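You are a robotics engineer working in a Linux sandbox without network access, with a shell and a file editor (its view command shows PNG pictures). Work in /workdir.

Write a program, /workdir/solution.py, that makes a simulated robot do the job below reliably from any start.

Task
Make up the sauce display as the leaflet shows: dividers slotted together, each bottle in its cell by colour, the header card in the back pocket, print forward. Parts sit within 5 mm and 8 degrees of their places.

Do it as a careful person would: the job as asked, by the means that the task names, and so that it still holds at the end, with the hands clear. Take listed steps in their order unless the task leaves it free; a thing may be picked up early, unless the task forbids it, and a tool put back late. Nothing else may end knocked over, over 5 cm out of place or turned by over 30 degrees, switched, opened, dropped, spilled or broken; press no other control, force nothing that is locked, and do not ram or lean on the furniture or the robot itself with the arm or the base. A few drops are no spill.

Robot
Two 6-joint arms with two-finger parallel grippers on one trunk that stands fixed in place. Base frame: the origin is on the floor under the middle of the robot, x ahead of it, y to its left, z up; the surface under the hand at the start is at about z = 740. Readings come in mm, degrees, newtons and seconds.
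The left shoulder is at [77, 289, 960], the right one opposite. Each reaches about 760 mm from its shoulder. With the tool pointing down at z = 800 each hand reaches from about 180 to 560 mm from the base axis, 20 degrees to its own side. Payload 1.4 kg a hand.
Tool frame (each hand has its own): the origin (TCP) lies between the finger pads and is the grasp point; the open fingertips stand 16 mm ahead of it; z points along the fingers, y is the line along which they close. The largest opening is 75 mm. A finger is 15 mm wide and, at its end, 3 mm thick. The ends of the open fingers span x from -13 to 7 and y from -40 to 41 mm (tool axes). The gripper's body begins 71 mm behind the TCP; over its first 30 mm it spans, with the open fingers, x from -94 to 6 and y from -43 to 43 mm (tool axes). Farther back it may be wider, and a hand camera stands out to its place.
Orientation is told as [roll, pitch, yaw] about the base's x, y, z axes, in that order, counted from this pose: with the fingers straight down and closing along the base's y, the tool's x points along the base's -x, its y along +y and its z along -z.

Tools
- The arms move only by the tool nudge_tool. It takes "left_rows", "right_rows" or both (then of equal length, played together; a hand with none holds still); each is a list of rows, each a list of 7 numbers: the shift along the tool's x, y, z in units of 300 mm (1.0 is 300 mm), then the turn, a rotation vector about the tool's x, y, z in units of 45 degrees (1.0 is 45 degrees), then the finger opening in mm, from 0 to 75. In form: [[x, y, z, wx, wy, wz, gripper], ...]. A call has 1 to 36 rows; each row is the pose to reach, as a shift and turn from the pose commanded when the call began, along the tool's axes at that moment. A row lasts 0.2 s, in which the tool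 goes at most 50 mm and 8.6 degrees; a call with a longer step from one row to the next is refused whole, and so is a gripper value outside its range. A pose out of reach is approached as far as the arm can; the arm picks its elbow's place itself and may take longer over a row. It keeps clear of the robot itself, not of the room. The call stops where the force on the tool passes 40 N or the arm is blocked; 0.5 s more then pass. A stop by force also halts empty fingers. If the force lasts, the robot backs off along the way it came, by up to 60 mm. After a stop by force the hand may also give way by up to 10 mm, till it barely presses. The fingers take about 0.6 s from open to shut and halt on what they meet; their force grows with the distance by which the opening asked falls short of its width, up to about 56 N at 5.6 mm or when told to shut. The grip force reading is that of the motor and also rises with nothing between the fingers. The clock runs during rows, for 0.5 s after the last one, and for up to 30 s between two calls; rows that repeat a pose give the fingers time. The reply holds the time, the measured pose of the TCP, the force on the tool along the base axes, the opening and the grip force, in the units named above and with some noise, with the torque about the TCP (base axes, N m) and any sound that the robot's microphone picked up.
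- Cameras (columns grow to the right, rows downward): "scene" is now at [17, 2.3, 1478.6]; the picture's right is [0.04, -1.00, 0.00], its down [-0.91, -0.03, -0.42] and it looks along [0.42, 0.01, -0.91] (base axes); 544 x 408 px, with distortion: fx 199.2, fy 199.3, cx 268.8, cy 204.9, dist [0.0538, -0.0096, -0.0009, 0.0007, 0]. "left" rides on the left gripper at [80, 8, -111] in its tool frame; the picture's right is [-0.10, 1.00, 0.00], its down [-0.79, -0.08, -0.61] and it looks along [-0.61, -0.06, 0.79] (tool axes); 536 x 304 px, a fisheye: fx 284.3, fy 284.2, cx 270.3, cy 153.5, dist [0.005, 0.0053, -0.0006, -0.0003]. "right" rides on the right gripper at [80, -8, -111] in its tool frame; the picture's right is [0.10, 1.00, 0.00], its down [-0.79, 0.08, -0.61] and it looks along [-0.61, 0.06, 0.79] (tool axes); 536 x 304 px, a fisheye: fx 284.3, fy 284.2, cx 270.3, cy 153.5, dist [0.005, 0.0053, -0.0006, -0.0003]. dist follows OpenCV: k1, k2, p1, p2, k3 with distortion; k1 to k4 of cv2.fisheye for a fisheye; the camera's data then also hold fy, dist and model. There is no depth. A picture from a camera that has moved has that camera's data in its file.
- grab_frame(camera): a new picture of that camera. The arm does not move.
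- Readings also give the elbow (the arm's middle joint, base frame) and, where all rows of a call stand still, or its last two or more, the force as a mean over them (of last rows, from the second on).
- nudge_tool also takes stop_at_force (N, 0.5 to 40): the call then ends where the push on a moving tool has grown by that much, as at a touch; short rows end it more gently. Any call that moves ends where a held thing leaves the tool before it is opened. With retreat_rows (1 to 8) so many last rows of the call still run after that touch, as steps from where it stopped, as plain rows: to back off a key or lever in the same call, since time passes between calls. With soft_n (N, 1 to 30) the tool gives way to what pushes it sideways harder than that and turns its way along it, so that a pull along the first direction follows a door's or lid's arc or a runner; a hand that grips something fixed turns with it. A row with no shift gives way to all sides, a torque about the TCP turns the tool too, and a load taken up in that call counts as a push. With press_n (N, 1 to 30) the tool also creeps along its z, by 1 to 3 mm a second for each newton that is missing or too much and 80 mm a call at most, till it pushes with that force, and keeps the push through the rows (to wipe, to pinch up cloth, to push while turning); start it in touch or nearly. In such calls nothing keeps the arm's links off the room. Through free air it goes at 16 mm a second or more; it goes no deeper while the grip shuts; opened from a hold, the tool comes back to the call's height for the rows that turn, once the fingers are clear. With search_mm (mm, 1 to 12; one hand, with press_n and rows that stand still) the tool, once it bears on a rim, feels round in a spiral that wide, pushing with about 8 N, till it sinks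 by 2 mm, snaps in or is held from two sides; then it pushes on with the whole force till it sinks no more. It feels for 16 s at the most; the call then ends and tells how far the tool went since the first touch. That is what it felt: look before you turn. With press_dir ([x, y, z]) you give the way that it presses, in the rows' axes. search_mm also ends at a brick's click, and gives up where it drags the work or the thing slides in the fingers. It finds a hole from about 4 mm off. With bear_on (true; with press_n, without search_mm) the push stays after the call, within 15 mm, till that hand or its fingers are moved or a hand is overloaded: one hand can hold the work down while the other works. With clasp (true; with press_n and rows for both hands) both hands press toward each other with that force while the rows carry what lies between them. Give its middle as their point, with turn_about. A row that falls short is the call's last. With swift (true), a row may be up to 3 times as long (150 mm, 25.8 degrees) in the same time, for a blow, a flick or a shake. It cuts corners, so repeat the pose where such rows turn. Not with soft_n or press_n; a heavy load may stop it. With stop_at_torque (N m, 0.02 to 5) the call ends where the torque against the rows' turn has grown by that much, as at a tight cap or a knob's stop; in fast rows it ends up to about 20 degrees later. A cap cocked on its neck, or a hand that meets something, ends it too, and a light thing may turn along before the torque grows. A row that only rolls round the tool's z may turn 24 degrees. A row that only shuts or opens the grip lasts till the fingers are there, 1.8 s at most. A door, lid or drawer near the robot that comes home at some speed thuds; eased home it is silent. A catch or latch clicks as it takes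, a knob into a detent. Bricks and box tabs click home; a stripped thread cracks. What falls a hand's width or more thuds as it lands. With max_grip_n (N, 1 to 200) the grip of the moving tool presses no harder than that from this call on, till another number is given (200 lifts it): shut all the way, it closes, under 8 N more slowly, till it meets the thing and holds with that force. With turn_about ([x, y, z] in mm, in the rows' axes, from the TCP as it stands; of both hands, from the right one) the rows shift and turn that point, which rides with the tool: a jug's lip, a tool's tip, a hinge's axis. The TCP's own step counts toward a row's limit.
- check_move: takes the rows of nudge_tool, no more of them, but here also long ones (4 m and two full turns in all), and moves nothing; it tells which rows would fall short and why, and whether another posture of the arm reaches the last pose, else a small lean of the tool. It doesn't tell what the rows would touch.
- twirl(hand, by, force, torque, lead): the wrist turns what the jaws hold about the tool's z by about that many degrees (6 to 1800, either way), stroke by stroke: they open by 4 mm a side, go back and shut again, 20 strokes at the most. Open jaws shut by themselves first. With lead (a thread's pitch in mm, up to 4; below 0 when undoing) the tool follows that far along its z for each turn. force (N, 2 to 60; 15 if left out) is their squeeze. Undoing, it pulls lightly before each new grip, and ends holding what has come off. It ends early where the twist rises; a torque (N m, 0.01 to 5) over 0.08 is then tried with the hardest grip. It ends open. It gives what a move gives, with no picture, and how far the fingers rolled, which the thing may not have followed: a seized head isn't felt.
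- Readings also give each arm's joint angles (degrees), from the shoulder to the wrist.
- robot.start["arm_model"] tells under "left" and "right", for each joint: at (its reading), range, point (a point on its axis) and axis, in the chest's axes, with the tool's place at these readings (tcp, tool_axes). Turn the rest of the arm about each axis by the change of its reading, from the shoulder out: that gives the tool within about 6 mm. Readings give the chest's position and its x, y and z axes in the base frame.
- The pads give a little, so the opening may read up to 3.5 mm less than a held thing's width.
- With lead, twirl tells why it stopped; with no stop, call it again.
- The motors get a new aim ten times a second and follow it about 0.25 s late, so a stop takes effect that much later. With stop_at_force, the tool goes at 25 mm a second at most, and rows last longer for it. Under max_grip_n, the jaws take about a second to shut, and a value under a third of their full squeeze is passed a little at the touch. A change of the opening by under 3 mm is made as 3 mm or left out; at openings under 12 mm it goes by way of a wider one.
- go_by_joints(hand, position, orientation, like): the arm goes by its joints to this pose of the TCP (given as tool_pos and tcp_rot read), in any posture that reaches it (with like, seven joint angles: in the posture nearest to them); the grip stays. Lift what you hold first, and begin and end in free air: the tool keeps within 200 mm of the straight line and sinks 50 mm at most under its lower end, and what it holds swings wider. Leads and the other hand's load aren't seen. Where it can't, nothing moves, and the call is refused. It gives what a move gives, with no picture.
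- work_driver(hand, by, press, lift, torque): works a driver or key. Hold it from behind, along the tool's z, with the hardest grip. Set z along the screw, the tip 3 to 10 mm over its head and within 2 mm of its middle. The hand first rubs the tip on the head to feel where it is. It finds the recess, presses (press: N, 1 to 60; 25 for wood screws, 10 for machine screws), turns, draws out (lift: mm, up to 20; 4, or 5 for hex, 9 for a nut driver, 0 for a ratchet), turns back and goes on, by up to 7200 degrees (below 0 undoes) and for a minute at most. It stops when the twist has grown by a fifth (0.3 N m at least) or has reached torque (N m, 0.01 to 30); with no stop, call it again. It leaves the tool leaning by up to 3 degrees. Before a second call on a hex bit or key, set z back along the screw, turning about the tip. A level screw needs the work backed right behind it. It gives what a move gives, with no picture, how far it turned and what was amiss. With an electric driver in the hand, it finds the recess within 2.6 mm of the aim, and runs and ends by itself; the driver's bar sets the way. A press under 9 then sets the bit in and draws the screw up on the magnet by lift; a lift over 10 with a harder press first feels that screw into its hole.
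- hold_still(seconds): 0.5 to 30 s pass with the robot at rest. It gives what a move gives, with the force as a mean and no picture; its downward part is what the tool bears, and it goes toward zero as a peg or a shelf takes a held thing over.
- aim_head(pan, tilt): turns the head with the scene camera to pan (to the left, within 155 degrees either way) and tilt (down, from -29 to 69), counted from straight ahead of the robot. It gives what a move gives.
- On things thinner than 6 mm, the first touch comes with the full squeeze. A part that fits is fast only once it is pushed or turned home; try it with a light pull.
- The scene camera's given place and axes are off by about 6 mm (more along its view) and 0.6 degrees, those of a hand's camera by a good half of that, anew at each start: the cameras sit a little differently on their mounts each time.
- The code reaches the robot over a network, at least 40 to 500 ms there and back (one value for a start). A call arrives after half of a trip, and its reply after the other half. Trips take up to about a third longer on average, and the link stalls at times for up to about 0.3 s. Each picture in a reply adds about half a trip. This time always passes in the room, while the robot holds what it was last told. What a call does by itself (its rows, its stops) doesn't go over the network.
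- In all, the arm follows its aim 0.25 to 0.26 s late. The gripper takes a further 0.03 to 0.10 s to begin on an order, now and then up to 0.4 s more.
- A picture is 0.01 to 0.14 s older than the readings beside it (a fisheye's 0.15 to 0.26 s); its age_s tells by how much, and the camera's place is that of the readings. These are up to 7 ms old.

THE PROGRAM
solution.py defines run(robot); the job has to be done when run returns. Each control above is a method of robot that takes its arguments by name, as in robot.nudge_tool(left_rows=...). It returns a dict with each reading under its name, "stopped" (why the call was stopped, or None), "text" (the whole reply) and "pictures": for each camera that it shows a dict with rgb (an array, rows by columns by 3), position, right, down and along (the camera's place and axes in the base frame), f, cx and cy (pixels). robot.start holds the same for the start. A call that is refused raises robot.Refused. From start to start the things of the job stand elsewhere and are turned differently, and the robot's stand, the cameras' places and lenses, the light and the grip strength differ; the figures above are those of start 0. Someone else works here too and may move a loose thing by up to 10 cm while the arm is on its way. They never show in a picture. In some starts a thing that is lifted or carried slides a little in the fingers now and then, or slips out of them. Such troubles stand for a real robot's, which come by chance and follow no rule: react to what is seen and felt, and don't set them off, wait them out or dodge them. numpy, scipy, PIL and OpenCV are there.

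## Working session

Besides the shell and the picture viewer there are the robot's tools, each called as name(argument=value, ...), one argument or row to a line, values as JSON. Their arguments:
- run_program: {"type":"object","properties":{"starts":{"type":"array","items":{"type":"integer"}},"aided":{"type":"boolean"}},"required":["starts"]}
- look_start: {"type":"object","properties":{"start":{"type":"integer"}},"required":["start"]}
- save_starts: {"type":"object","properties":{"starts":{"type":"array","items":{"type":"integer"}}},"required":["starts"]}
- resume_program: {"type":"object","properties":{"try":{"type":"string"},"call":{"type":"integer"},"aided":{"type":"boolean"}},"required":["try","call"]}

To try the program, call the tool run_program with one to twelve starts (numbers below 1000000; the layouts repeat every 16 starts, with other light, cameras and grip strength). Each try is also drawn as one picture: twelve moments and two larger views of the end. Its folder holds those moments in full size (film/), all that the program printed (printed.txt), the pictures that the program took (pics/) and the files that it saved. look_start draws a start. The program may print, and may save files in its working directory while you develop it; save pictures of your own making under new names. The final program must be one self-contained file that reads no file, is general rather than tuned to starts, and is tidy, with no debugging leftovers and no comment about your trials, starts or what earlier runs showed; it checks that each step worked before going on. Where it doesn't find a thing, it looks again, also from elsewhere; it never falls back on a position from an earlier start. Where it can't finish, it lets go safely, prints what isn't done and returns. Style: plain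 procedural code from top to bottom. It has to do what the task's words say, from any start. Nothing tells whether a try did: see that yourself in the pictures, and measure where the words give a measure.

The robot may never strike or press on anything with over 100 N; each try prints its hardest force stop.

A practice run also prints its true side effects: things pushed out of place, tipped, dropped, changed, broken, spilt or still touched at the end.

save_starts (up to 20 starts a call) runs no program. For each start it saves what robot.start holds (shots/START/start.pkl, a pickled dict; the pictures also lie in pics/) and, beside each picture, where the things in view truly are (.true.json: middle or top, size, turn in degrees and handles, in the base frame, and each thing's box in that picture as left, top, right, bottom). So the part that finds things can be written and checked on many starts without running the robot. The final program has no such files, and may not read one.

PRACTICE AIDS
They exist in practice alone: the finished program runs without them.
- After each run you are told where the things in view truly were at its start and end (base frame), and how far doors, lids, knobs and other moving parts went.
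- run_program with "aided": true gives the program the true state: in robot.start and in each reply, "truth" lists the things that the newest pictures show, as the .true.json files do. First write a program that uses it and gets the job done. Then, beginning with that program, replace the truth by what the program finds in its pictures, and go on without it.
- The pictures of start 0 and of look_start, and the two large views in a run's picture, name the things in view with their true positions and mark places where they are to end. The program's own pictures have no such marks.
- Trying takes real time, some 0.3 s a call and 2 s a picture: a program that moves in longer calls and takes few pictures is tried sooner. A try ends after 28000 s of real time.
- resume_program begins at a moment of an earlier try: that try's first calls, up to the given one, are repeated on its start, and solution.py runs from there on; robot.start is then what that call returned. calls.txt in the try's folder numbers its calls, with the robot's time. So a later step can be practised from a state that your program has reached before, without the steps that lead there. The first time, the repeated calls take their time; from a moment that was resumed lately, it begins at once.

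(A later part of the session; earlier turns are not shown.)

```bash
cd /workdir && cat src/d_arm.py src/e_look.py
```

```text
# ---------------------------------------------------------------- where the arms are

LINKS = [(shift(), "z"), (shift(20), "y"), (shift(z=264), "y"), (shift(245, 0, 60), "y"), (shift(74), "z"), (shift(), "x")]
FLANGE = shift(166.3, 0, -44) @ turn("y", 90)
UPPER_ARM, FOREARM, FOREARM_ANGLE = 264.0, np.hypot(245, 60), np.degrees(np.arctan2(245, 60))
# The left arm's range; swung farther inward, its forearm would meet the trunk.
LIMITS = np.array([(-68, 120), (-88, 118), (13 - FOREARM_ANGLE, 154 - FOREARM_ANGLE), (-88, 88), (-88, 88), (-118, 118)])

# How large the errors of an arm may be: of the base's place, of the tool's place on the wrist, of each
# joint's zero, its sag under load, its play under load, its scale, and a remainder that holds only nearby.
ERROR_SIZES = np.r_[10, 10, 6, 0.2, 0.2, 0.8, 2, 2, 2, 0.5, 0.5, 0.5,
                    [2.0] * 6, [0.7] * 6, [0.15] * 6, [0.3] * 6, 0.1, 0.08, 0.08, 0.12, 0.12, 0.12]


def shoulder(hand):
    return shift(60, 300 * SIDE[hand], 960)


def link_frames(hand, joints):
    """The frame of each joint and then the tool's, in the base frame."""
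    frames = [shoulder(hand)]
    for (offset, axis), angle in zip(LINKS, joints):
        frames.append(frames[-1] @ offset @ turn(axis, angle))
    return np.array(frames[1:] + [frames[-1] @ FLANGE])


def joints_for(hand, tool):
    """The joint angles for a tool pose in the base frame. Out of reach, the elbow is all but straight."""
    wrist = inv(shoulder(hand)) @ tool @ inv(FLANGE)
    swing = np.degrees(np.arctan2(wrist[1, 3], wrist[0, 3]))
    wrist = turn("z", -swing) @ wrist
    pitch, yaw = np.arctan2(-wrist[2, 0], wrist[0, 0]), np.arcsin(wrist[1, 0].clip(-1, 1))
    roll = np.arctan2(-wrist[1, 2], wrist[1, 1])
    out, up = wrist[0, 3] - 20 - 74 * np.cos(pitch), wrist[2, 3] + 74 * np.sin(pitch)
    bend = np.arccos(np.clip((out ** 2 + up ** 2 - UPPER_ARM ** 2 - FOREARM ** 2) / (2 * UPPER_ARM * FOREARM), -1, 0.997))
    lean = np.degrees(np.arctan2(out, up) - np.arctan2(FOREARM * np.sin(bend), UPPER_ARM + FOREARM * np.cos(bend)))
    elbow = np.degrees(bend) - FOREARM_ANGLE
    return np.array([swing, lean, elbow, np.degrees(pitch) - lean - elbow, np.degrees(yaw), np.degrees(roll)])


def joint_room(hand, joints):
    joints = joints * (SIDE[hand], 1, 1, 1, 1, 1)
    return np.minimum(joints - LIMITS[:, 0], LIMITS[:, 1] - joints)


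def within_reach(hand, tool):
    """The tool pose itself, or the nearest one that the joints allow."""
    joints = joints_for(hand, tool)
    joints[3:] = joints[3:].clip(LIMITS[3:, 0] + 0.5, LIMITS[3:, 1] - 0.5)
    return link_frames(hand, joints)[-1]


def error_basis(job, arm, joints):
    """The tool pose that these joint readings stand for, and how each error displaces it."""
    frames = job.base @ link_frames(arm.hand, joints)
    tool, origins = frames[-1], frames[:6, :3, 3]
    axes = frames[np.arange(6), :3, [2, 1, 1, 1, 2, 0]]
    by_joint = np.vstack([np.radians(np.cross(axes, tool[:3, 3] - origins)).T, axes.T])
    weights = ((apply(tool, (-44, 0, -100)), 0.8, 6), (origins[3], 0.9, 3), (origins[2], 1.2, 2))
    load = sum(mass * (np.arange(6) < borne) * np.cross(at - origins, axes)[:, 2] for at, mass, borne in weights) / 100
    gains = (1, load, np.tanh(load / 0.05), np.radians(joints), 1)
    return tool, np.hstack([lever(tool[:3, 3]), np.kron(np.eye(2), tool[:3, :3])] + [by_joint * gain for gain in gains])


def tool_pose(job, arm, joints=None):
    """Where the tool truly is, now or at the given joint readings."""
    tool, basis = error_basis(job, arm, arm.joints if joints is None else joints)
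    return displaced(tool, basis @ arm.errors)


def tool_doubt(job, arm):
    basis = error_basis(job, arm, arm.joints)[1]
    return basis @ arm.cover @ basis.T


def reading_for(job, arm, goal):
    """What the tool pose will read when the tool is truly at the goal."""
    reading = inv(job.base) @ goal
    for _ in range(3):
        basis = error_basis(job, arm, joints_for(arm.hand, reading))[1]
        reading = inv(job.base) @ displaced(goal, -basis @ arm.errors)
    return reading


def joints_at(job, arm, goal):
    return joints_for(arm.hand, reading_for(job, arm, goal))


def learn(job, arm, seen, info):
    """Takes in that the best fit to a picture, which holds that much information, puts the tool at seen."""
    tool, basis = error_basis(job, arm, arm.joints)
    gain = arm.cover @ basis.T
    arm.errors = arm.errors + gain @ np.linalg.solve(basis @ gain, difference(tool, seen) - basis @ arm.errors)
    arm.cover = arm.cover - gain @ info @ np.linalg.solve(np.eye(6) + basis @ gain @ info, gain.T)
    arm.cover = (arm.cover + arm.cover.T) / 2
    carry_load(job, arm)


def carry_load(job, arm):
    if arm.load:
        arm.load.pose = tool_pose(job, arm) @ arm.grip


def take_readings(job, reply):
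    for hand, arm in job.arms.items():
        roll, pitch, yaw = reply[hand + "_tcp_rot"]
        arm.reading = shift(*reply[hand + "_tool_pos"]) @ turn("z", yaw) @ turn("y", pitch) @ turn("x", roll) @ DOWN
        arm.gap = reply[hand + "_finger_gap"]
        joints = joints_for(hand, arm.reading)
        kept = np.r_[np.ones(len(ERROR_SIZES) - 6), np.exp(-0.02 - np.abs(joints - arm.joints) / 10 - norm(joints - arm.joints) / 30)]
        arm.errors = arm.errors * kept
        arm.cover = arm.cover * np.outer(kept, kept) + np.diag((1 - kept ** 2) * ERROR_SIZES ** 2)
        arm.joints = joints
        carry_load(job, arm)


def new_arm(hand, lens):
    mount = shift(80, 8 * SIDE[hand], -111) @ turn("z", 90 + 5.6 * SIDE[hand]) @ turn("x", -37.8)
    return SimpleNamespace(hand=hand, lens=lens, mount=mount, joints=np.zeros(6), opening=75.0, load=None, grip=None,
                           errors=np.zeros(len(ERROR_SIZES)), cover=np.diag(ERROR_SIZES ** 2))


# ---------------------------------------------------------------- looking

def new_part(kind, pose):
    return SimpleNamespace(kind=kind, pose=pose, settled=True, confirmed=False, done=False)


def is_bottle(part):
    return part.kind in BOTTLES


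def is_lying(part):
    return part.pose[2, 2] < 0.5


def in_tray(pose):
    return abs(pose[0, 3]) < 60 and abs(pose[1, 3]) < 120


def solids_of(parts):
    return [solid for part in parts for solid in placed(SHAPES[part.kind], part.pose)]


def all_but(job, *parts):
    return [other for other in job.parts if not any(other is part for part in parts)]


def hand_masks(job, looking=None):
    """The grippers, as things that hide what lies behind them."""
    return [solid for arm in job.arms.values()
            for solid in placed(gripper(arm.gap, "unknown", 1 if arm is looking else 4), tool_pose(job, arm))]


def landmarks(job):
    """The solids whose places are known well enough to place a camera by, and the other parts' solids."""
    marks = [part for part in job.parts if not is_bottle(part) and part.settled]
    return BENCH + STATION + solids_of(marks), solids_of(all_but(job, *marks))


def grab(job, camera):
    return job.robot.grab_frame(camera=camera)["pictures"][camera]


def place_hand(job, arm, picture):
    """Learns from a picture of the hand's camera where the hand truly is, and gives that view."""
    tool = tool_pose(job, arm)
    marks, rest = landmarks(job)
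    found = fit(picture, tool @ arm.mount, rest + hand_masks(job, arm), marks, tool[:3, 3], tool_doubt(job, arm), 0.7)
    sure = found.count >= 40 and found.share > 0.55
    if sure:
        learn(job, arm, inv(motion(found.step, tool[:3, 3])) @ tool, found.info)
    return SimpleNamespace(picture=picture, camera=tool_pose(job, arm) @ arm.mount, arm=arm, sure=sure)


def look(job, arm):
    return place_hand(job, arm, grab(job, arm.hand))


def pivot_of(part):
    return apply(part.pose, (0, 0, HEIGHTS[part.kind] / 2))


def fit_part(job, view, part, cover):
    """Moves the part to where the view shows it, trusting it least along the line of sight.
    Gives the fit, with whether it is sure and the covariance that remains."""
    others = BENCH + STATION + solids_of(all_but(job, part)) + hand_masks(job, view.arm)
    found = fit(view.picture, view.camera, others, solids_of([part]), pivot_of(part), cover, 0.7, True)
    found.sure, found.cover = found.count >= 15 and found.share > 0.45, cover
    if found.sure:
        sight = np.r_[pivot_of(part) - view.camera[:3, 3], 0, 0, 0]
        trust = inv(np.eye(6) + found.info @ (spread([0.3, 0.3, 0.3, 0.15, 0.15, 0.15]) + np.outer(sight, sight) * 0.012 ** 2))
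        found.cover = inv(inv(cover) + trust @ found.info)
        part.pose = motion(found.cover @ trust @ (inv(cover) + found.info) @ found.step, pivot_of(part)) @ part.pose
    return found


def locate(job, views, part, guesses):
    """Fits the part to all the views, from one guess (a pose and its covariance) after the other, until little
    speaks against one. True if it was seen; if not, it stays where it was thought to be."""
    bar, best, seen = 0, part.pose, False
    for part.pose, cover in guesses:
        fits = []
        for view in sorted(views, key=lambda view: not view.sure):
            fits.append(fit_part(job, view, part, fits[-1].cover if fits else cover))
        share = (sum(f.share * f.count for f in fits) + 3) / (sum(f.count for f in fits) + 4)
        if any(f.sure for f in fits) and share > bar:
            best, seen = part.pose, True
        if share > 0.7:
            break
        bar = max(bar, share + 0.08, 0.6)
    part.pose = best
    return seen


def fit_mount(arm, picture, cover):
    """Corrects the camera's place on the gripper from the outline of the fingers; gives the covariance that remains."""
    picture = dict(picture, rgb=np.repeat(picture["rgb"].max(2, keepdims=True), 3, 2).clip(0, 130))
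    backdrop = [block((-3000, 3000), (-3000, 3000), (150, 160), "backdrop"), block((-210, -200), (-3000, 3000), (-3000, 3000), "backdrop")]
    pivot = arm.mount[:3, 3]
    found = fit_edges(picture, arm.mount, backdrop, gripper(arm.gap), pivot, cover, reaches=(18, 14, 8, 4, 2))
    if found.share < 0.6:
        return cover
    arm.mount = inv(motion(found.step, pivot)) @ arm.mount
    return inv(inv(cover) + found.info)


def pixel_grid(picture):
    height, width = picture["rgb"].shape[:2]
    return np.dstack(np.meshgrid(np.arange(width), np.arange(height))).astype(float)


def sample(image, pixels):
    """The image's values at an n by m array of pixels, zero outside."""
    pixels = pixels.astype(np.float32)
    return np.concatenate([cv2.remap(image, pixels[i:i + 30000], None, cv2.INTER_LINEAR) for i in range(0, len(pixels), 30000)])


def search_station(job, picture):
    """Tries the station's colour pattern all over the bench: the best guess of job.base."""
    camera, middle = shift(z=-BENCH_Z) @ given_camera(picture), shift(500)
    ways = rays(picture, camera, pixel_grid(picture)[::4, ::4].reshape(-1, 2))
    depth, colours = cast(placed(landmarks(job)[0], middle), camera[:3, 3], ways)
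    points = camera[:3, 3] + ways * depth[:, None] - middle[:3, 3]
    near = (np.abs(points) < (200, 220, 200)).all(1)
    points, pattern = points[near], hues(colours[near]) - hues(colours[near]).mean(0)
    seen = cv2.GaussianBlur(hues(picture["rgb"]), (0, 0), 2)
    spots = np.array([(x, y, 0) for x in range(300, 750, 15) for y in range(-300, 301, 15)])
    yaws = range(-30, 31, 10)
    scores = np.array([np.einsum("snc,nc->s", sample(seen, project(picture, camera, spots[:, None] + apply(turn("z", yaw), points))), pattern)
                       for yaw in yaws])
    yaw, spot = np.unravel_index(scores.argmax(), scores.shape)
    return inv(shift(*spots[spot]) @ shift(z=BENCH_Z) @ turn("z", yaws[yaw]))


def place_scene_camera(job, picture):
    """The head camera's pose from the station in its picture, or None."""
    camera = job.base @ given_camera(picture)
    marks, rest = landmarks(job)
    back = lever(-camera[:3, 3])
    cover = back @ spread([6, 6, 9, 0.6, 0.6, 0.6], camera) @ back.T + spread([15, 15, 3, 0.1, 0.1, 4])
    step = fit_areas(picture, camera, rest, marks, np.zeros(3), cover, (3, 3, 2, 2, 1.2, 1.2), 2)
    found = fit_edges(picture, camera, rest + hand_masks(job), marks, np.zeros(3), cover, step, (3, 2, 2))
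    return inv(motion(found.step, np.zeros(3))) @ camera if found.share > 0.5 else None


def sauce_colours(rgb):
    """How well each pixel goes with a red, a green and a yellow bottle, from 0 to 1."""
    hue, saturation, value = cv2.split(cv2.cvtColor(np.nan_to_num(rgb).astype(np.float32) / 255, cv2.COLOR_RGB2HSV))
    hue = (hue + 60) % 360 - 60
    bands = {"red": (-25, 16, 0.45), "green": (68, 150, 0.4), "yellow": (32, 64, 0.47)}
    return {colour: (np.minimum(hue - low, high - hue) / 6 + 0.5).clip(0, 1) * ((saturation - full) * 8 + 0.5).clip(0, 1)
            * ((value - 0.1) * 10).clip(0, 1) for colour, (low, high, full) in bands.items()}


def bottle_probes(picture, camera, sauces, fallen):
    """The places and stances in which a bottle may be where the picture shows a sauce's colour. For each,
    points that would lie inside its outline and points just outside it; and +1 or a penalty for each such point."""
    spots = np.array([(x, y, 0.0) for x in range(-280, 320, 5) for y in range(-520, 521, 5) if abs(x) > 70 or abs(y) > 150])
    stances = np.array([lying(heading) for heading in range(0, 360, 15)] if fallen else [shift()])
    on_axis = [project(picture, camera, spots[:, None] + stances[:, :3] @ (0, 0, height, 1)) for height in (7, 75, 106)]
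    spot, stance = np.nonzero(sum(sample(image, pixels) for image in sauces.values() for pixels in on_axis) > 0.3)
    spots, stances = spots[spot], stances[stance]
    inside = [(0, 108), (-7, 106), (7, 106), (0, 95), (0, 82), (-10, 72), (10, 72), (-14, 64), (14, 64), (0, 68)]
    inside += [(-11, 7), (11, 7)] * fallen
    outside = [(-21, 108), (21, 108), (-29, 70), (29, 70), (0, 143)]
    aside, height = np.array(inside + outside, float).T[..., None]
    feet, axes = (spots + stances[:, :3, 3])[:, None], stances[:, None, :3, 2]
    across = np.cross(feet - camera[:3, 3], axes)
    points = feet + across / norm(across, axis=-1, keepdims=True) * aside + axes * height
    return spots, stances, points, np.r_[np.ones(len(inside)), np.full(len(outside), -0.8)]


def find_bottles(job, picture, camera, wanted, fallen=False):
    """Tries a standing or a fallen bottle all over the bench, and gives the best fits, of each colour as many as wanted."""
    sauces = {colour: image for colour, image in sauce_colours(picture["rgb"]).items() if colour in wanted}
    spots, stances, points, signs = bottle_probes(picture, camera, sauces, fallen)
    if not len(spots):
        return []
    pixels, distance = project(picture, camera, points), norm(points - camera[:3, 3], axis=-1)
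    seen = {colour: sample(image, pixels) for colour, image in sauces.items()}
    ways, solids = rays(picture, camera, pixel_grid(picture)), STATION + solids_of(job.parts)
    usable, found = {colour: in_picture(picture, pixels) * 1.0 for colour in seen}, []
    while len(found) < sum(wanted.values()):
        depth, colours = cast(solids, camera[:3, 3], ways)
        clear = sample(depth.astype(np.float32), pixels) > distance
        if found:
            colours[depth < FAR] = PAINTS[found[-1].kind][0]
        alike = sauce_colours(colours)
        for colour in seen:
            usable[colour] *= clear * (1 - sample(cv2.dilate(alike[colour], np.ones((3, 3))), pixels))
        scores = {colour: (seen[colour] * usable[colour]) @ signs / (usable[colour] @ (signs > 0) + 2) for colour in seen}
        colour = max((c for c in scores if sum(part.kind == c for part in found) < wanted[c]), key=lambda c: scores[c].max())
        best = scores[colour].argmax()
        if scores[colour][best] < 0.5:
            break
        near = norm(spots - spots[best], axis=1)
        spot = np.average(spots, 0, (near < 20) * (scores[colour] - scores[colour][best] + 0.1).clip(0))
        others = BENCH + LEAFLET + STATION + solids_of(job.parts + found) + hand_masks(job)
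        exact = fit_edges(picture, camera, others, placed(SHAPES[colour], shift(*spot) @ stances[best]), spot,
                          spread([8, 8, 0.01, 0.01, 0.01, 10 if fallen else 0.01]), reaches=(2, 2, 2), any_colour=True)
        if exact.share > 0.25:
            found.append(new_part(colour, motion(exact.step, spot) @ shift(*spot) @ stances[best]))
            solids = solids_of(found[-1:])
        for weights in usable.values():
            weights[near < (38 if exact.share > 0.25 else 15)] = 0
    return found
```

```bash
cd /workdir && cat src/f_move.py src/g_station.py src/h_plan.py
```

```text
# ---------------------------------------------------------------- moving

ROW_UNITS = np.repeat([300, 45], 3)
FOREARM_RADIUS = 55
HAND_BALLS = [(x, y, -84, 20) for x in (-76, -44, -12) for y in (-30, 0, 30)]
HAND_BALLS += [(-44, 0, -120, 34), (-44, 0, -166, 42), (20, 0, -125, 12), (50, 0, -122, 13)]


@cache
def hand_balls(opening):
    """Balls (x, y, z, radius) that cover a hand, in its tool frame."""
    tips = edge_points(gripper(opening))[::4]
    carriers = [(x, s * (opening / 2 + 12), -58, 14) for x in (-7, -35, -60) for s in (-1, 1)]
    return np.vstack([np.c_[tips, np.ones(len(tips))], carriers, HAND_BALLS])


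def arm_balls(job, arm, joints, opening, loaded=True):
    """Balls that cover the forearm, the hand with its camera and what it holds, in the bench frame."""
    balls = np.vstack([hand_balls(round(opening)), [*apply(arm.mount, (0, 0, -11)), 18]])
    tool, (elbow, wrist) = tool_pose(job, arm, joints), (job.base @ link_frames(arm.hand, joints))[2:4, :3, 3]
    balls = np.vstack([np.c_[apply(tool, balls[:, :3]), balls[:, 3]], np.c_[np.linspace(elbow, wrist, 6), np.full(6, FOREARM_RADIUS)]])
    return np.vstack([balls, part_balls(arm.load.kind, tool @ arm.grip)]) if arm.load and loaded else balls


def part_balls(kind, pose):
    outline = apply(pose, edge_points(SHAPES[kind])[::5])
    return np.c_[outline, np.ones(len(outline))]


def obstacles(job, arm, *ignored):
    """The solids and the other arm's balls, which this arm has to keep clear of."""
    other = job.arms[OTHER[arm.hand]]
    solids = BENCH + placed(BENCH, shift(-150)) + LEAFLET + STATION
    for part in all_but(job, arm.load, *ignored):
        margin = 5 if is_bottle(part) and not part.done else 0
        solids += [dict(solid, offsets=solid["offsets"] + margin, radius=solid["radius"] + margin) for solid in solids_of([part])]
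    return SimpleNamespace(solids=solids, middles=np.array([s["middle"] for s in solids]), radii=np.array([s["radius"] for s in solids]),
                           balls=arm_balls(job, other, other.joints, other.opening, False), berth=10, elbow_room=job.elbow_room)


def clearance(balls, around):
    """The room that the balls have. The robot itself insists on more of it between a forearm and the other arm."""
    gaps = cdist(balls[:, :3], around.balls[:, :3]) - balls[:, 3:] - around.balls[:, 3] - around.berth
    least = min(40, (gaps - around.elbow_room * (np.maximum(balls[:, 3:], around.balls[:, 3]) == FOREARM_RADIUS)).min())
    near = cdist(around.middles, balls[:, :3]) - around.radii[:, None] - balls[:, 3] < least
    for i in np.flatnonzero(near.any(1)):
        solid, some = around.solids[i], balls[near[i]]
        least = min(least, ((some[:, :3] @ solid["normals"].T - solid["offsets"]).max(1) - some[:, 3]).min())
    return least


def strain(job, arm, poses, opening, around):
    """How close the poses come to the joints' limits and to obstacles; infinite if one can't be taken."""
    postures = [joints_at(job, arm, pose) for pose in poses]
    rooms = np.array([joint_room(arm.hand, joints) for joints in postures])
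    if rooms.min() < 2:
        return np.inf
    free = min(clearance(arm_balls(job, arm, joints, opening), around) for joints in postures)
    return np.exp(-rooms.min(0) / (8, 8, 14, 8, 14, 25)).sum() + 2 * np.exp(-free / 8) if free > 1 else np.inf


def play(job, moves, **options):
    """Sends arms through commanded poses. Each move is an arm and its poses."""
    for first in range(0, len(moves[0][1]), 36):
        batches = [(arm, [within_reach(arm.hand, aim) for aim in aims[first:first + 36]]) for arm, aims in moves]
        rows = {arm.hand + "_rows": [[*(difference(np.eye(4), inv(arm.aim) @ aim) / ROW_UNITS).tolist(), float(arm.opening)] for aim in aims]
                for arm, aims in batches}
        try:
            reply = job.robot.nudge_tool(**rows, **options)
        except job.robot.Refused as refusal:
            raise Trouble(f"a move was refused: {refusal}")
        take_readings(job, reply)
        why = reply["stopped"] or ("out of reach" in reply["text"] and "out of reach")
        for arm, aims in batches:
            arm.aim = arm.reading if why else aims[-1]
        if why:
            job.elbow_room += 8 * ("meet the other arm" in reply["text"])
            raise Trouble(f"a move ended early: {why}")


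def gently(count):
    """Shares of a way, row by row: a soft start, a soft end and a rest."""
    shares = np.arange(1, np.ceil(count) + 2) / (np.ceil(count) + 1)
    return np.r_[shares ** 2 * (3 - 2 * shares), 1]


def glide(job, steps, pace=20):
    """Moves the aim of each arm straight by its step."""
    shares = gently(max(max(norm(step[:3]) / pace, norm(step[3:]) / 4) for _, step in steps))
    play(job, [(arm, [displaced(arm.aim, step * share) for share in shares]) for arm, step in steps])


def step_to(job, arm, goal):
    """The step that takes the tool from where it is to the goal, and so makes up for the arm's lag."""
    return difference(arm.reading, reading_for(job, arm, goal))


def ease(job, arm, goal):
    glide(job, [(arm, step_to(job, arm, goal))])


def rise_by(job, arm, height):
    """Goes straight up. The aim starts from where the arm is, and leads it by what friction takes."""
    glide(job, [(arm, difference(arm.aim, shift(z=height + 5) @ arm.reading))], 12)


def leg_length(arm, start, end):
    """The rows that a move by the joints needs."""
    tools = [link_frames(arm.hand, joints)[-1] for joints in np.linspace(start, end, 7)]
    steps = np.array([difference(a, b) for a, b in zip(tools, tools[1:])])
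    return 6 * max(norm(steps[:, :3], axis=1).max() / 30, norm(steps[:, 3:], axis=1).max() / 5.2)


def detours(arm, joints):
    """The posture itself, and those with the tool drawn back, or raised and moved to or from the shoulder."""
    tool, inward = link_frames(arm.hand, joints)[-1], turn("z", joints[0])[:3, 0] * -1
    others = [joints_for(arm.hand, shift(*(inward * back + (0, 0, rise))) @ tool)
              for rise in (0, 30, 70, 120, 180) for back in (0, -60, 50, 130) if rise or back]
    others.append(joints_for(arm.hand, tool @ shift(z=-70)))
    return [joints] + [other for other in others if joint_room(arm.hand, other).min() > 2]


def find_route(job, arm, end):
    """The shortest clear way to a posture by two detours at the most: a list of postures, or None."""
    around, opening = obstacles(job, arm), max(arm.gap, arm.opening)
    ends = [(tool_pose(job, arm, q)[:3, 3], clearance(arm_balls(job, arm, q, opening), around)) for q in (arm.joints, end)]

    @cache
    def clear(start, stop, margin):
        for joints in np.linspace(start, stop, int(2 * leg_length(arm, start, stop)) + 2):
            at = tool_pose(job, arm, joints)[:3, 3]
            needed = min(margin, *(free - 3 + margin * norm(at - spot) / 120 for spot, free in ends))
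            if clearance(arm_balls(job, arm, joints, opening), around) < needed:
                return False
        return True

    routes = [np.array([arm.joints, a, b, end]) for a in detours(arm, arm.joints) for b in detours(arm, end)]
    routes.sort(key=lambda r: norm(np.diff(r, axis=0) * (2, 2, 2, 1, 1, 0.5), axis=1).sum())
    for margin, route in product((18, 8), routes):
        if all(clear(tuple(route[i]), tuple(route[i + 1]), margin) for i in (0, 2, 1)):
            return route
    return None


def follow(job, arm, route):
    for start, end in zip(route, route[1:]):
        if norm(end - start) > 0.1:
            lag = difference(link_frames(arm.hand, start)[-1], arm.aim)
            rows = leg_length(arm, start, end) + norm(lag[:3]) / 20 + norm(lag[3:]) / 4
            aims = [displaced(link_frames(arm.hand, start + (end - start) * share)[-1], lag * (1 - share)) for share in gently(rows)]
            play(job, [(arm, aims)])


def travel(job, arm, end):
    route = find_route(job, arm, end)
    if route is None:
        raise Trouble(f"no clear way for the {arm.hand} arm")
    follow(job, arm, route)


def set_fingers(job, arm, opening, **options):
    arm.opening = opening
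    play(job, [(arm, [arm.aim] * 2)], **options)


def parked(arm):
    """The posture that keeps the arm out of the head camera's view of the bench."""
    return joints_for(arm.hand, shift(200, 530 * SIDE[arm.hand], 1020) @ pointing(30 * SIDE[arm.hand], 10))


# ---------------------------------------------------------------- getting to know the station

def head_pictures(job):
    """The head camera's picture as it stands, then with the head turned this way and that."""
    yield grab(job, "scene")
    for pan, tilt in ((0, 55), (25, 50), (-25, 50)):
        take_readings(job, job.robot.aim_head(pan=pan, tilt=tilt))
        yield grab(job, "scene")


def find_station(job):
    for picture in head_pictures(job):
        job.base = search_station(job, picture)
        camera = place_scene_camera(job, picture)
        if camera is not None:
            tray = given_camera(picture) @ inv(camera)
            job.base = inv(shift(*tray[:2, 3], BENCH_Z) @ turn("z", np.degrees(np.arctan2(tray[1, 0], tray[0, 0]))))
            return
    raise Trouble("the tray is not to be seen")


def free_arms(job):
    return [arm for arm in job.arms.values() if not arm.load]


def park(job):
    for arm in free_arms(job):
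        travel(job, arm, parked(arm))


def survey(job):
    """Parks the arms and finds the standing bottles that are still to go in."""
    park(job)
    job.parts = [part for part in job.parts if not is_bottle(part) or part.settled and (in_tray(part.pose) or is_lying(part))]
    left = {colour: 2 * LEAFLET_ROW.count(colour) - sum(part.kind.endswith(colour) for part in job.parts) for colour in LEAFLET_ROW}
    best = []
    for picture in head_pictures(job):
        camera = place_scene_camera(job, picture)
        if camera is not None:
            best = max(best, find_bottles(job, picture, camera, left), key=len)
            if len(best) == sum(left.values()):
                break
    job.parts += best


def viewpoint(arm, target, azimuth, distance, height, aside, tilt):
    """The tool pose whose camera has the target beside the fingers, seen along the azimuth."""
    side = SIDE[arm.hand]
    tool = pointing(-side * (azimuth - aside), tilt)
    eye = apply(shift(*target[:2]) @ turn("z", -side * azimuth), (-distance, 0, height))
    return shift(*(eye - (tool @ arm.mount)[:3, 3])) @ tool


def calibrate(job, arm):
    """Shows the hand's camera its fingers and the station, from several sides."""
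    cover, sure = spread([2.2, 2.2, 4.2, 0.3, 0.3, 0.3], arm.mount), 0
    for opening, stance in ((75, (25, 240, 340, 0, 25)), (30, (50, 260, 290, 30, 35)), (55, (70, 250, 260, 0, 45)),
                            (75, (20, 230, 270, 25, 15)), (40, (35, 300, 220, 0, 60))):
        pose = viewpoint(arm, (0, 40 * SIDE[arm.hand]), *stance)
        if strain(job, arm, [pose], 75, obstacles(job, arm)) < 2:
            arm.opening = opening
            travel(job, arm, joints_at(job, arm, pose))
            picture = grab(job, arm.hand)
            cover = fit_mount(arm, picture, cover)
            sure += place_hand(job, arm, picture).sure
    travel(job, arm, parked(arm))
    if sure < 2 or cover[1, 1] > 1.5:
        raise Trouble(f"the {arm.hand} hand's camera does not make out its fingers and the tray")


def in_view(job, arm, tool, opening, part, hiding):
    """The share of a part's outline that the arm's camera would see from this tool pose."""
    camera, points = tool @ arm.mount, edge_points(solids_of([part]))[::6]
    hiding = hiding + STATION + placed(gripper(opening), tool)
    return (in_picture(arm.lens, project(arm.lens, camera, points)) & in_sight(hiding, camera, points)).mean()


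def viewpoints(job, arm, part, around, hiding):
    """The postures from which the arm's camera sees the part, the best first."""
    options = []
    for azimuth, distance, aside, height in product((20, 35, 50, 65, 80), (210, 250, 300, 360), (-35, 35), (90, 170)):
        pose = viewpoint(arm, part.pose[:3, 3], azimuth, distance, height + 0.6 * distance, aside, 30)
        cost = strain(job, arm, [pose], 75, around) + abs(azimuth - 60) / 60 + distance / 200 + height / 300
        if cost < np.inf:
            options.append((cost - 3 * in_view(job, arm, pose, 75, part, hiding), joints_at(job, arm, pose)))
    return [joints for _, joints in sorted(options, key=lambda option: option[0])]


def look_round(job, part, guesses):
    """Looks for the part from several places, with whichever hand is free. True if it is near one of the guesses."""
    pose = guesses[0][0]
    for arm in sorted(free_arms(job), key=lambda arm: -SIDE[arm.hand] * pose[1, 3]):
        arm.opening = 75
        for joints in viewpoints(job, arm, new_part(part.kind, pose), obstacles(job, arm), solids_of(all_but(job, part)))[:7:6]:
            travel(job, arm, joints)
            if locate(job, [look(job, arm)], part, guesses):
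                return True
        travel(job, arm, parked(arm))
    return False


# ---------------------------------------------------------------- choosing how to take a part

# For each kind of part: its width in the fingers, their opening before and after, the turns that leave it
# the same, the grip (N) and the height to lift it with, how far it may slide in the fingers, the arm's lag that
# tells that it bears on something, the heights over its seat at which it enters the tray and from which on
# the tray guides it, and the holds on it, each with a measure of how little it is liked. Its course lists stops on the
# way in, from the lowest up: height, shift to the back, and, for the left arm, shift to the left, tilt and swing.
# A divider passes the tray's rim swung a little aside, which makes it shorter than the tray. The header card
# dips its near corner in front of the pocket's tall back wall, leans on that wall, enters, and then slides
# to the pocket's near end, which makes room for the far corner.
FIRM_GRIP = 30
BOARD = dict(width=3.0, opening=30, let_go=18, turns=(0, 180), skews=(0,), grip=FIRM_GRIP, lift=32, slide=12, yields=7.0)
HANDLING = {
    "long divider": SimpleNamespace(**BOARD, entry=RIM - FLOOR, guided=46, course=((12, 0, 0, 0, 0), (42, -18, 0, 0, 10)), holds=[
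        (shift(0, PITCH * k, 59) @ pointing(90, tilt), (k + 2) / 3 + abs(tilt - 25) / 100)
        for k, least in ((-2, 15), (-1, 25)) for tilt in range(least, 46, 5)]),
    "short divider": SimpleNamespace(**BOARD, entry=DIVIDER_H, guided=34.5, course=((39, 0, 0, 0, 0), (44, 0, 0, 0, -15)), holds=[
        (shift(0, -30, 59) @ pointing(90, tilt), abs(tilt - 28) / 100) for tilt in range(10, 53, 6)]),
    "header card": SimpleNamespace(
        width=3.0, opening=50, let_go=24, turns=(0,), skews=range(0, 25, 4), grip=10, lift=80, slide=np.inf, yields=12.0,
        entry=POCKET_RIM - FLOOR + 8, guided=46,
        course=((14, 0, 0, 0, 0), (32, 0, 2.5, -4, 0), (48, 1.5, 2.5, -4, 0), (49, 1.5, 2.5, -4, 0), (51, 2.5, -5, -4, 0),
                (61, 3, -5, -4, 0), (62, 3, -5, -4, 0), (63.5, -2, -5, -4, 0)),
        holds=[(shift(0, -s * 80, CARD_H - 28) @ pointing(90 * s, tilt), tilt / 300)
               for s in (-1, 1) for tilt in (45, 55, 65, 72, 77, 81, 85, 89)])}
BOTTLE = dict(skews=(0,), grip=FIRM_GRIP, lift=25, slide=7, yields=2.0, entry=DIVIDER_H, guided=0, course=((0, 0, 0, 0, 0),))
HANDLING.update(dict.fromkeys(LEAFLET_ROW, SimpleNamespace(**BOTTLE, width=24.7, opening=62, let_go=40, turns=range(-90, 91, 15), holds=[
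    (shift(z=105) @ pointing(0, tilt), abs(tilt - 25) / 100) for tilt in (15, 25, 32, 39, 46, 53)])))
HANDLING.update(dict.fromkeys(FALLEN.values(), SimpleNamespace(**BOTTLE, width=39.0, opening=58, let_go=58, turns=(0,), holds=[
    (shift(-2, 0, 57) @ pointing(0, tilt) @ turn("z", roll), 0) for tilt in range(40, 141, 10) for roll in (0, 180)])))
STAND_OFF, HOVER = 60, 26
GOOD_ENOUGH = 3.2               # the cost of a plan under which no bottle is set aside for it


def opening_for(part):
    return HANDLING[part.kind].let_go if in_tray(part.pose) else HANDLING[part.kind].opening


def entry_height(kind, seat):
    """The height over a seat, in the tray or outside it, under which a part may meet something."""
    return HANDLING[kind].entry if in_tray(seat) else HANDLING[kind].lift - 12


def over(arm, kind, seat, rise):
    """Where a part should be on its way in, at a height over its seat."""
    heights, *columns = np.transpose(HANDLING[kind].course) * in_tray(seat)
    back, aside, tilt, swing = (np.interp(rise, heights, column) for column in columns)
    side = SIDE[arm.hand]
    return displaced(seat, np.array([back, aside * side, rise, tilt * side, 0, swing * side]))


def hovering(arm, kind, seat):
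    return over(arm, kind, seat, entry_height(kind, seat) + HOVER)


def grasp_pose(part, hold, angle, skew):
    """The tool at its hold on the part, which is turned by an angle that leaves it the same.
    A skew swings the fingers round, to reach farther."""
    grasp = part.pose @ turn("z", angle) @ hold
    return motion(np.r_[0, 0, 0, 0, 0, -skew * np.sign(grasp[1, 2])], apply(grasp, (0, 0, -10))) @ grasp


def best_seat(job, arm, kind, seat, hold, around):
    """The least strain of setting a part in, and its seat turned to suit."""
    options = []
    for angle in HANDLING[kind].turns:
        turned = seat @ turn("z", angle)
        poses = [turned, shift(z=45) @ turned, hovering(arm, kind, turned)]
        options.append((strain(job, arm, [pose @ hold for pose in poses], HANDLING[kind].let_go, around), turned))
    return min(options, key=lambda option: option[0])


def ways_to_take(job, arm, part, hold, around):
    """The plans for taking the part by this hold. After a mishap chance has a say, so that another is tried."""
    way, plans = HANDLING[part.kind], []
    for angle, skew in product(way.turns, way.skews):
        grasp = grasp_pose(part, hold, angle, skew)
        cost = strain(job, arm, [grasp, shift(z=way.lift + 5) @ grasp, grasp @ shift(z=-STAND_OFF)], opening_for(part), around)
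        cost += skew / 20 + job.dice.uniform(0, 0.3 * job.mishaps)
        plans.append(SimpleNamespace(cost=cost, arm=arm, part=part, hold=hold, angle=angle, skew=skew))
    return plans


def choose(job, parts, seat):
    """The part, arm and hold that get one of these like parts to the seat with the least strain."""
    plans = [SimpleNamespace(cost=np.inf)]
    for arm, (hold, dislike) in product(free_arms(job), HANDLING[parts[0].kind].holds):
        placing, turned = best_seat(job, arm, parts[0].kind, seat, hold, obstacles(job, arm))
        for part in parts if placing < np.inf else []:
            side = SIDE[arm.hand]
            crossing = 4 * (part.pose[1, 3] * seat[1, 3] < -100) + (part.pose[1, 3] * side < -50) + (seat[1, 3] * side < -10) / 4
            for plan in ways_to_take(job, arm, part, hold, obstacles(job, arm, part)):
                plan.cost, plan.seat = plan.cost + placing + dislike + crossing, turned
                plans.append(plan)
    return min(plans, key=lambda plan: plan.cost)


def second_hand(job, plan):
    """The other hand's plan for the header card's far end. Held askew by one hand, the card binds in its deep stand."""
    arm = job.arms[OTHER[plan.arm.hand]]
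    holds = [hold for hold, _ in HANDLING[plan.part.kind].holds if hold[1, 3] != plan.hold[1, 3]]
    aid = min((p for hold in holds for p in ways_to_take(job, arm, plan.part, hold, obstacles(job, arm, plan.part))), key=lambda p: p.cost)
    if aid.cost == np.inf:
        raise Trouble("the second hand does not reach the card")
    return aid


def without(job, parts, *instead):
    """The job as it would be without some parts, and with others instead."""
    return SimpleNamespace(**{**vars(job), "parts": all_but(job, *parts) + list(instead)})


def loose_bottles(job, *but):
    return [part for part in all_but(job, *but) if part.kind in LEAFLET_ROW and not part.done]


def room_at(parts, spots):
    return cdist(spots, edge_points(STATION + solids_of(parts))[:, :2]).min(1)


def righting_seat(job, part):
    """Where and how to set a fallen bottle down: upright or, if the wrist can't do that in one go,
    lying with its cap more towards the robot."""
    spots = np.array([(x, y * np.sign(part.pose[1, 3])) for x in (-110, -60, -10) for y in range(200, 441, 60)])
    spots = spots[np.argsort(-room_at(all_but(job, part), spots))[:6]]
    stances = [(turn("z", angle), 0) for angle in range(0, 360, 30)]
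    stances += [(lying(heading), 4 + abs(heading - 180) / 30) for heading in range(90, 271, 30)]
    for scene in (job, without(job, loose_bottles(job))):
        options = [(choose(scene, [part], shift(*spot) @ stance).cost + dislike, shift(*spot) @ stance)
                   for spot, (stance, dislike) in product(spots, stances)]
        cost, seat = min(options, key=lambda option: option[0])
        if cost < np.inf:
            return seat
    raise Trouble("the fallen bottle is not within reach")


def clearing_plan(job, parts, seat, cost):
    """The plan that sets aside one of the bottles that are in the way, or None if that gains little."""
    def cost_without(bottles, *instead):
        return choose(without(job, bottles, *instead), parts, seat).cost

    hindering = loose_bottles(job, *parts)
    least = cost_without(hindering)
    if not least < cost - 1:
        return None
    wanted = min(cost - 1, max(least + 0.7, GOOD_ENOUGH))
    for other in sorted(hindering, key=lambda other: -min(norm((other.pose - part.pose)[:2, 3]) for part in parts)):
        rest = [bottle for bottle in hindering if bottle is not other]
        if cost_without(rest) < wanted:
            hindering = rest
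    for other in hindering:
        spots = np.array([(x, y * np.sign(other.pose[1, 3])) for x in range(-160, 41, 20) for y in range(200, 441, 20)])
        room = room_at(job.parts, spots)
        for _ in range(6):
            spot = spots[room.argmax()]
            plan = choose(job, [other], shift(*spot))
            if room.max() > 38 and plan.cost < GOOD_ENOUGH and cost_without(hindering, new_part(other.kind, shift(*spot))) < wanted + 0.2:
                return plan
            room[norm(spots - spot, axis=1) < 35] = 0
    return None


def watch(job, helper, plan):
    """Brings the free hand to where its camera sees the part go in, clear of the working arm."""
    around, kind = obstacles(job, helper), plan.part.kind
    hover = hovering(plan.arm, kind, plan.seat)
    work = [grasp_pose(plan.part, plan.hold, plan.angle, plan.skew), plan.seat @ plan.hold, hover @ plan.hold]
    midway = shift(*(plan.seat - plan.part.pose)[:3, 3] / 2) @ plan.part.pose
    spots = [shift(z=rise) @ pose for pose in (plan.part.pose, midway, plan.seat) for rise in (0, 60, 120)]
    around.balls = np.vstack([arm_balls(job, plan.arm, joints_at(job, plan.arm, pose), 75) for pose in work]
                             + [part_balls(kind, pose) for pose in spots])
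    around.berth += 22
    hiding = solids_of(all_but(job, plan.part)) + placed(gripper(HANDLING[kind].width), hover @ plan.hold)
    for joints in viewpoints(job, helper, new_part(kind, shift(z=-10) @ hover), around, hiding)[:1]:
        helper.opening = 75
        travel(job, helper, joints)
```

```bash
cd /workdir && cat src/z_dev.py && cat tr.sh && cat t58.py && cat fin.py && ls runs | tail -8
```

```text
# ================= development only =================
import pickle as _pk, time as _tm, os as _os, sys as _sys, traceback as _tb
np.set_printoptions(precision=1, suppress=True, linewidth=200)
_D = SimpleNamespace(log=[], n=0, truth=[], org=None, out=None, job=None, k=0, t0=_tm.time())
def _say(*a):
    print(f"[{_D.n}]", *a, file=_D.out, flush=True)
class _Bot:
    def __init__(s, robot):
        s.r = robot; s.start = robot.start; s.Refused = robot.Refused; s.note(robot.start)
    def note(s, r):
        if r.get("truth"): _D.truth = r["truth"]
        for t in _D.truth:
            if t["name"] == "display tray" and _D.org is None: _D.tray = t
    def __getattr__(s, name):
        def call(**k):
            _D.n += 1
            r = getattr(s.r, name)(**k); s.note(r)
            _D.log.append((_D.n, name, k, {a: ({c: {d: e for d, e in p.items() if d != "rgb"} for c, p in b.items()} if a == "pictures" else b) for a, b in r.items()}))
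            if name == "nudge_tool":
                h = "left" if "left_rows" in k else "right"
                extra = r["text"][:300] if r["stopped"] or "out of reach" in r["text"] else ""
                snd = [v for a, v in r.items() if "sound" in a or "hear" in a]
                _D.last = (h, r, extra, snd)
            return r
        return call
def _true(part):
    best = None
    for t in _D.truth:
        if t["name"].startswith(part.kind.replace("fallen ", "")) and _D.org is not None:
            d = pivot_of(part) - (np.array(t["centre"]) - _D.org)
            if best is None or norm(d) < norm(best[0]): best = (d, t["tilt"], t["yaw"])
    return "" if best is None else f"est-true {best[0]} tilt {best[1]} yaw {best[2]}"
def _wrap(name, after=None, before=None):
    f = globals()[name]
    def g(*a, **k):
        if before: before(*a, **k)
        r = f(*a, **k)
        if after: after(r, *a, **k)
        return r
    globals()[name] = g
def _fit(r, *a, **k): _D.fit = r
def _play(r, job, moves, **k):
  for arm, aims in moves:
    h, rep, extra, snd = _D.last; h = arm.hand
    _say(f"   {h[0].upper()} n{len(aims)} at {tool_pose(job, arm)[:3, 3]} lag {difference(arm.reading, arm.aim)} F{np.array(rep[h + '_wrist_force'])} gap {arm.gap} t{rep['clock']}", extra, *snd,
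         *([f"foot {arm.load.pose[:3, 3]}"] if arm.load else []))
def _put(job, *a, **k):
    _D.job = job; _D.k += 1
    state = dict(vars(job)); state.pop("robot")
    for arm in job.arms.values(): arm.lens = dict(arm.lens, rgb=arm.lens["rgb"][..., :0])
    _pk.dump((state, _D.org, _D.n, _D.k), open(f"ck_{_D.k:02d}.pkl", "wb"))
    _say(f"===== ck {_D.k} {a[0]} real {_tm.time() - _D.t0:.0f}s")
def _station(r, job):
    for t in _D.truth:
        if t["name"] == "long divider": _D.org = np.array([t["centre"][0] + 130, t["centre"][1], 740.])
    _say("station", inv(job.base)[:3, 3], _D.org)
def _keep(job, view, part, *a, **k):
    _D.snaps.append((_D.n, {c: d for c, d in view.picture.items() if c != "rgb"}, int(view.picture["rgb"].sum()), view.camera, part.kind, part.pose.copy(),
                     [(p.kind, p.pose.copy()) for p in all_but(job, part)], [(h.gap, tool_pose(job, h), h is view.arm) for h in job.arms.values()], a, _D.truth))
_D.snaps = []; _D.np = 0
_wrap("fit_part", before=_keep)
_wrap("fit", _fit); _wrap("play", _play); _wrap("do_step", before=_put); _wrap("find_station", _station)
_wrap("place_hand", lambda r, job, arm, p: _say(f"  look {arm.hand} n{_D.fit.count} sh{_D.fit.share:.2f} step {_D.fit.step}"))
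_D.fits = []
_wrap("fit_part", lambda r, job, view, part, *a, **k: _D.fits.append(f"{view.arm.hand[0].upper() if view.arm else 'S'}{r.count}/{r.share:.2f}"))
def _loc(r, job, views, part, guesses):
    _say(f"  {'cell' if part.done else 'part'} {part.kind} {'' if r else 'NO'} {' '.join(_D.fits)} foot {part.pose[:3, 3]} up {np.degrees(part.pose[:2, 2])} yaw {np.degrees(np.arctan2(part.pose[1, 1], part.pose[0, 1])):.0f}", _true(part)); _D.fits.clear()
_wrap("locate", _loc)
_wrap("sight_load", lambda r, *a: r > 3 and _say(f"  slid {r:.1f}"))
_wrap("way_in", lambda r, *a: _say("  offset", r))
_wrap("survey", lambda r, job: _say("survey", *[f"{p.kind[0]}{p.pose[:2, 3].round()}" for p in job.parts if is_bottle(p) and not p.done]))
_wrap("carry_out", before=lambda job, p: _say(f"plan {p.part.kind} {p.arm.hand} cost {p.cost:.2f} hold {p.hold[:3, 3]} tilt {np.degrees(np.arccos(-p.hold[2, 2])):.0f} angle {p.angle} skew {p.skew} part {p.part.pose[:3, 3]} seat {p.seat[:3, 3]}"))
_wrap("calibrate", lambda r, job, arm: _say("mount", difference(new_arm(arm.hand, 0).mount, arm.mount)))
_wrap("second_hand", lambda p, *a: _say(f"aid cost {p.cost:.2f} tilt {np.degrees(np.arccos(-p.hold[2, 2])):.0f} skew {p.skew}"))
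for _n in ("watch", "take", "hand_over", "set_in", "lower", "let_go", "look_round", "put_back", "show_load", "withdraw"):
    _wrap(_n, before=lambda *a, _n=_n, **k: _say("--", _n))
def _photos(job):
    if not _D.truth: return
    for c in ("scene", "left", "right"): grab(job, c)
    _say("TRUTH", " ".join(f"{t['name'][0]}{(np.array(t['centre']) - _D.org).astype(int).tolist()}{'t%d' % t['tilt'] if t['tilt'] > 1 else ''}{'y%d' % t['yaw'] if t['name'] in SHAPES or t['tilt'] > 20 else ''}".replace(" ", "") for t in _D.truth if "bottle" in t["name"] or t["name"] in SHAPES))
_wrap("free_hands", before=_photos); _wrap("withdraw", lambda r, job: _photos(job))
_init = Trouble.__init__
def _trouble(s, *a):
    _init(s, *a); _say("TROUBLE", *a)
Trouble.__init__ = _trouble
def _lifts(job, *a):
    job.mishaps = 0; survey(job)
    for i in range(40):
        B = [p for p in job.parts if is_bottle(p)]; part = B[i // 2 % len(B)]
        try:
            plan = choose(job, [part], shift(*part.pose[:2, 3]))
            if plan.cost == np.inf: continue
            job.plan = plan; arm = plan.arm
            if tool_pose(job, job.arms[OTHER[arm.hand]])[2, 3] < 250: travel(job, job.arms[OTHER[arm.hand]], parked(job.arms[OTHER[arm.hand]]))
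            _say("plan lift", i, part.kind, part.pose[:2, 3]); take(job, plan)
            up = joints_for(arm.hand, shift(z=100) @ arm.reading)
            if joint_room(arm.hand, up).min() > 2: follow(job, arm, [arm.joints, up])
            put_back(job, arm)
        except Trouble:
            try: free_hands(job)
            except Trouble: free_hands(job)
            survey(job)
_D.dice = np.random.default_rng(int(_tm.time())); _D.drops = 0
def _drop(job, arm, seat):
    part = arm.load
    if _ONLY == "DROP" and part.kind in LEAFLET_ROW and in_tray(seat) and not job.mishaps and part.pose[0, 3] > -115 and _D.dice.random() < 0.6 and _D.drops < 3 and _D.dropped != _D.k:
        for _ in range(20):
            a = _D.dice.uniform(0, 2 * np.pi); step = np.array([0, 0, 45, 22 * np.cos(a), 22 * np.sin(a), 0])
            q = joints_for(arm.hand, displaced(arm.aim, step))
            if joint_room(arm.hand, q).min() > 3 and clearance(arm_balls(job, arm, q, 62), obstacles(job, arm)) > 5:
                _D.drops += 1; _D.dropped = _D.k
                glide(job, [(arm, step)]); set_fingers(job, arm, 62); set_fingers(job, arm, 62); set_fingers(job, arm, 0)
                raise Trouble("dev drop")
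_D.dropped = -1
_wrap("set_in", before=_drop)
_wrap("seek_bottle", lambda r, job, c: _say("sought", c, job.parts[-1].kind, pivot_of(job.parts[-1]), job.parts[-1].pose[:3, 2], _true(job.parts[-1])))
_wrap("righting_seat", lambda r, *a: _say("righting", r[:3, 3], r[:3, 2], r[:3, 0]))
_run, _steps = run, leaflet_steps
def run(robot):
    global set_up, new_job, leaflet_steps, do_step
    _D.out = open("trace.txt", "w")
    bot = _Bot(robot)
    if _RESUME and robot.start.get("clock", 9) > 1:
        state, _D.org, _D.n, _D.k = _pk.loads(_RESUME[min(_RESUME, key=lambda c: min(norm(np.subtract(c, p)) for p in [q["position"] for q in robot.start["pictures"].values()] + [robot.start.get("left_tool_pos", 0)]))]); _D.k -= 1
        job = SimpleNamespace(robot=bot, **state)
        job.elbow_room = getattr(job, "elbow_room", 50)
        new_job, set_up, leaflet_steps = (lambda robot: job), (lambda job: 0), (lambda n=sum(p.done for p in job.parts): _steps()[n:])
    if _ONLY == "LIFTS":
        do_step, leaflet_steps = _lifts, lambda: [("red", 0, 0)]
    elif _ONLY and _ONLY != "DROP": leaflet_steps = lambda: eval(_ONLY, dict(S=_steps()))
    try:
        _run(bot)
    except Exception:
        _say(_tb.format_exc()); print(_tb.format_exc()[-150:])
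    finally:
        _pk.dump((_D.snaps, _D.org), open("snaps.pkl", "wb"))
        _say(f"end real {_tm.time() - _D.t0:.0f}s")
        _pk.dump((_D.log, {a: b for a, b in robot.start.items() if a != "pictures"}), open("log.pkl", "wb"))
#!/bin/bash
# tr.sh RUN FROM TO : compact trace between call numbers;  tr.sh RUN : plans and troubles
d=$(ls -d runs/$1* | head -1)
if [ -z "$2" ]; then grep 'TROUBLE\|=====' $d/trace.txt | sed -E 's/ real.*//; s/===== //' | cut -c1-90 | tr '\n' ';'; echo; exit; fi
awk -v a=$2 -v b=$3 '{n=substr($1,2)+0} n>=a && n<=b' $d/trace.txt | grep -v '  look \|survey' | sed -E 's/ +/ /g; s/\[ /[/g; s/ t[0-9.]+ / /; s/ F\[[^]]*\]//; s/ at \[[^]]*\](.*foot)/\1/; s/(lag \[[^ ]+ [^ ]+ [^ ]+) [^]]*\]/\1]/; s/(short|long) divider|header card//; s/est-true/e/' | cut -c1-${W:-190}
from dev import *
import re
# failed and first lowers of short dividers, with the true offset to the long's slot
for pre in sys.argv[1:]:
  for d in sorted(glob.glob(f'runs/{pre}*')):
    try: lines=open(d+'/trace.txt').read().split('\n'); L,st=pickle.load(open(d+'/log.pkl','rb')); org=pickle.load(open(d+'/snaps.pkl','rb'))[1]
    except Exception: continue
    TR={n:r['truth'] for n,name,k,r in L if r.get('truth')}
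    ck=0; kind=''; seg=None; segs=[]
    for l in lines:
        m=re.match(r'\[(\d+)\] (.*)',l)
        if not m: continue
        n=int(m[1]); t=m[2]
        if t.startswith('====='): ck=int(t.split()[2])
        if t.startswith('plan'): kind=t.split()[1]
        if t.startswith('--'):
            seg=None
            if t=='-- lower' and kind=='short': seg=dict(ck=ck,n=n,f=[],e=np.zeros(3)); segs.append(seg)
        if seg is not None:
            v=lambda s:np.array(s.split(),float)
            if 'lag' in t and 'foot' in t: seg['f'].append((v(re.search(r'foot \[([^]]*)\]',t)[1]),v(re.search(r'lag \[([^]]*)\]',t)[1]),t.split()[0]))
            if 'est-true' in t and (not seg['f'] or seg['f'][-1][0][2]>75): seg['e']=v(re.search(r'est-true \[([^]]*)\]',t)[1])
    out=''
    for s in segs:
        if not s['f']: continue
        F=np.array([f[0] for f in s['f']]); low=F[:,2].argmin()
        if abs(F[low,0])>40: continue
        lg=[np.array(t['centre'])-org for n in sorted(TR) if n<=s['n']+8 for t in TR[n] if t['name']=='long divider'][-1]
        i=low if F[low,2]>40 else np.abs(F[:,2]-43).argmin(); p=F[i]-s['e']; dy=min((p[1]-lg[1]-y for y in SLOTS),key=abs)
        if F[low,2]>14 or os.environ.get('ALL'): out+=f" ck{s['ck']}{s['f'][0][2]} z{F[low,2]:.0f} dx{p[0]-lg[0]:.1f} dy{dy:.1f} lag{s['f'][low][1][2]:.0f};"
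    if out: print(d[5:],out[:420])
# fin.py RUNPREFIX : end errors from the last truth
import pickle,sys,glob,numpy as np
ROW=("red","green","yellow","green","red"); P=47.45
def errors(d):
    L,st=pickle.load(open(d+'/log.pkl','rb')); org=None; 
    import re
    txt=open(d+'/trace.txt').read()
    ck=sorted(glob.glob(d+'/ck_*.pkl'))
    org=pickle.load(open(d+'/snaps.pkl','rb'))[1]+(0.3,0,0)
    T=[r['truth'] for n,name,k,r in L if name=='grab_frame' and k['camera']=='scene' and r.get('truth')][-1]
    places=[('long',0,0,44,90)]+[('short',0,P*k,44,0) for k in(-1.5,-.5,.5,1.5)]+[('header',51.2,0,102,90)]+[(ROW[i],x,(2-i)*P,66,None) for x in(P/2,-P/2) for i in range(5)]
    out=[]
    for k,x,y,z,yaw in places:
        c=[t for t in T if t['name'].startswith(k)]
        if not c: out.append((k,np.full(3,99.),99,0)); continue
        t=min(c,key=lambda t:np.linalg.norm(t['centre']-org-(x,y,z))); e=t['centre']-org-(x,y,z)
        out.append((k,e,t['tilt'],0 if yaw is None else (t['yaw']-yaw+90)%180-90))
    return out
if __name__=='__main__':
  for pre in sys.argv[1:]:
    for d in sorted(glob.glob(f'runs/{pre}*')):
        try: E=errors(d)
        except Exception as e: print(d,repr(e)); continue
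        n=np.array([np.linalg.norm(e[1]) for e in E])
        print(d[5:],'boards %.1f'%n[:6].max(),'yaw %d'%max(abs(e[3]) for e in E),'tilt %d'%max(e[2] for e in E),'bottles',' '.join('%.1f'%x for x in n[6:]))
022_start22
022_start25
023_start16
023_start18
023_start19
023_start20
023_start22
023_start30
```

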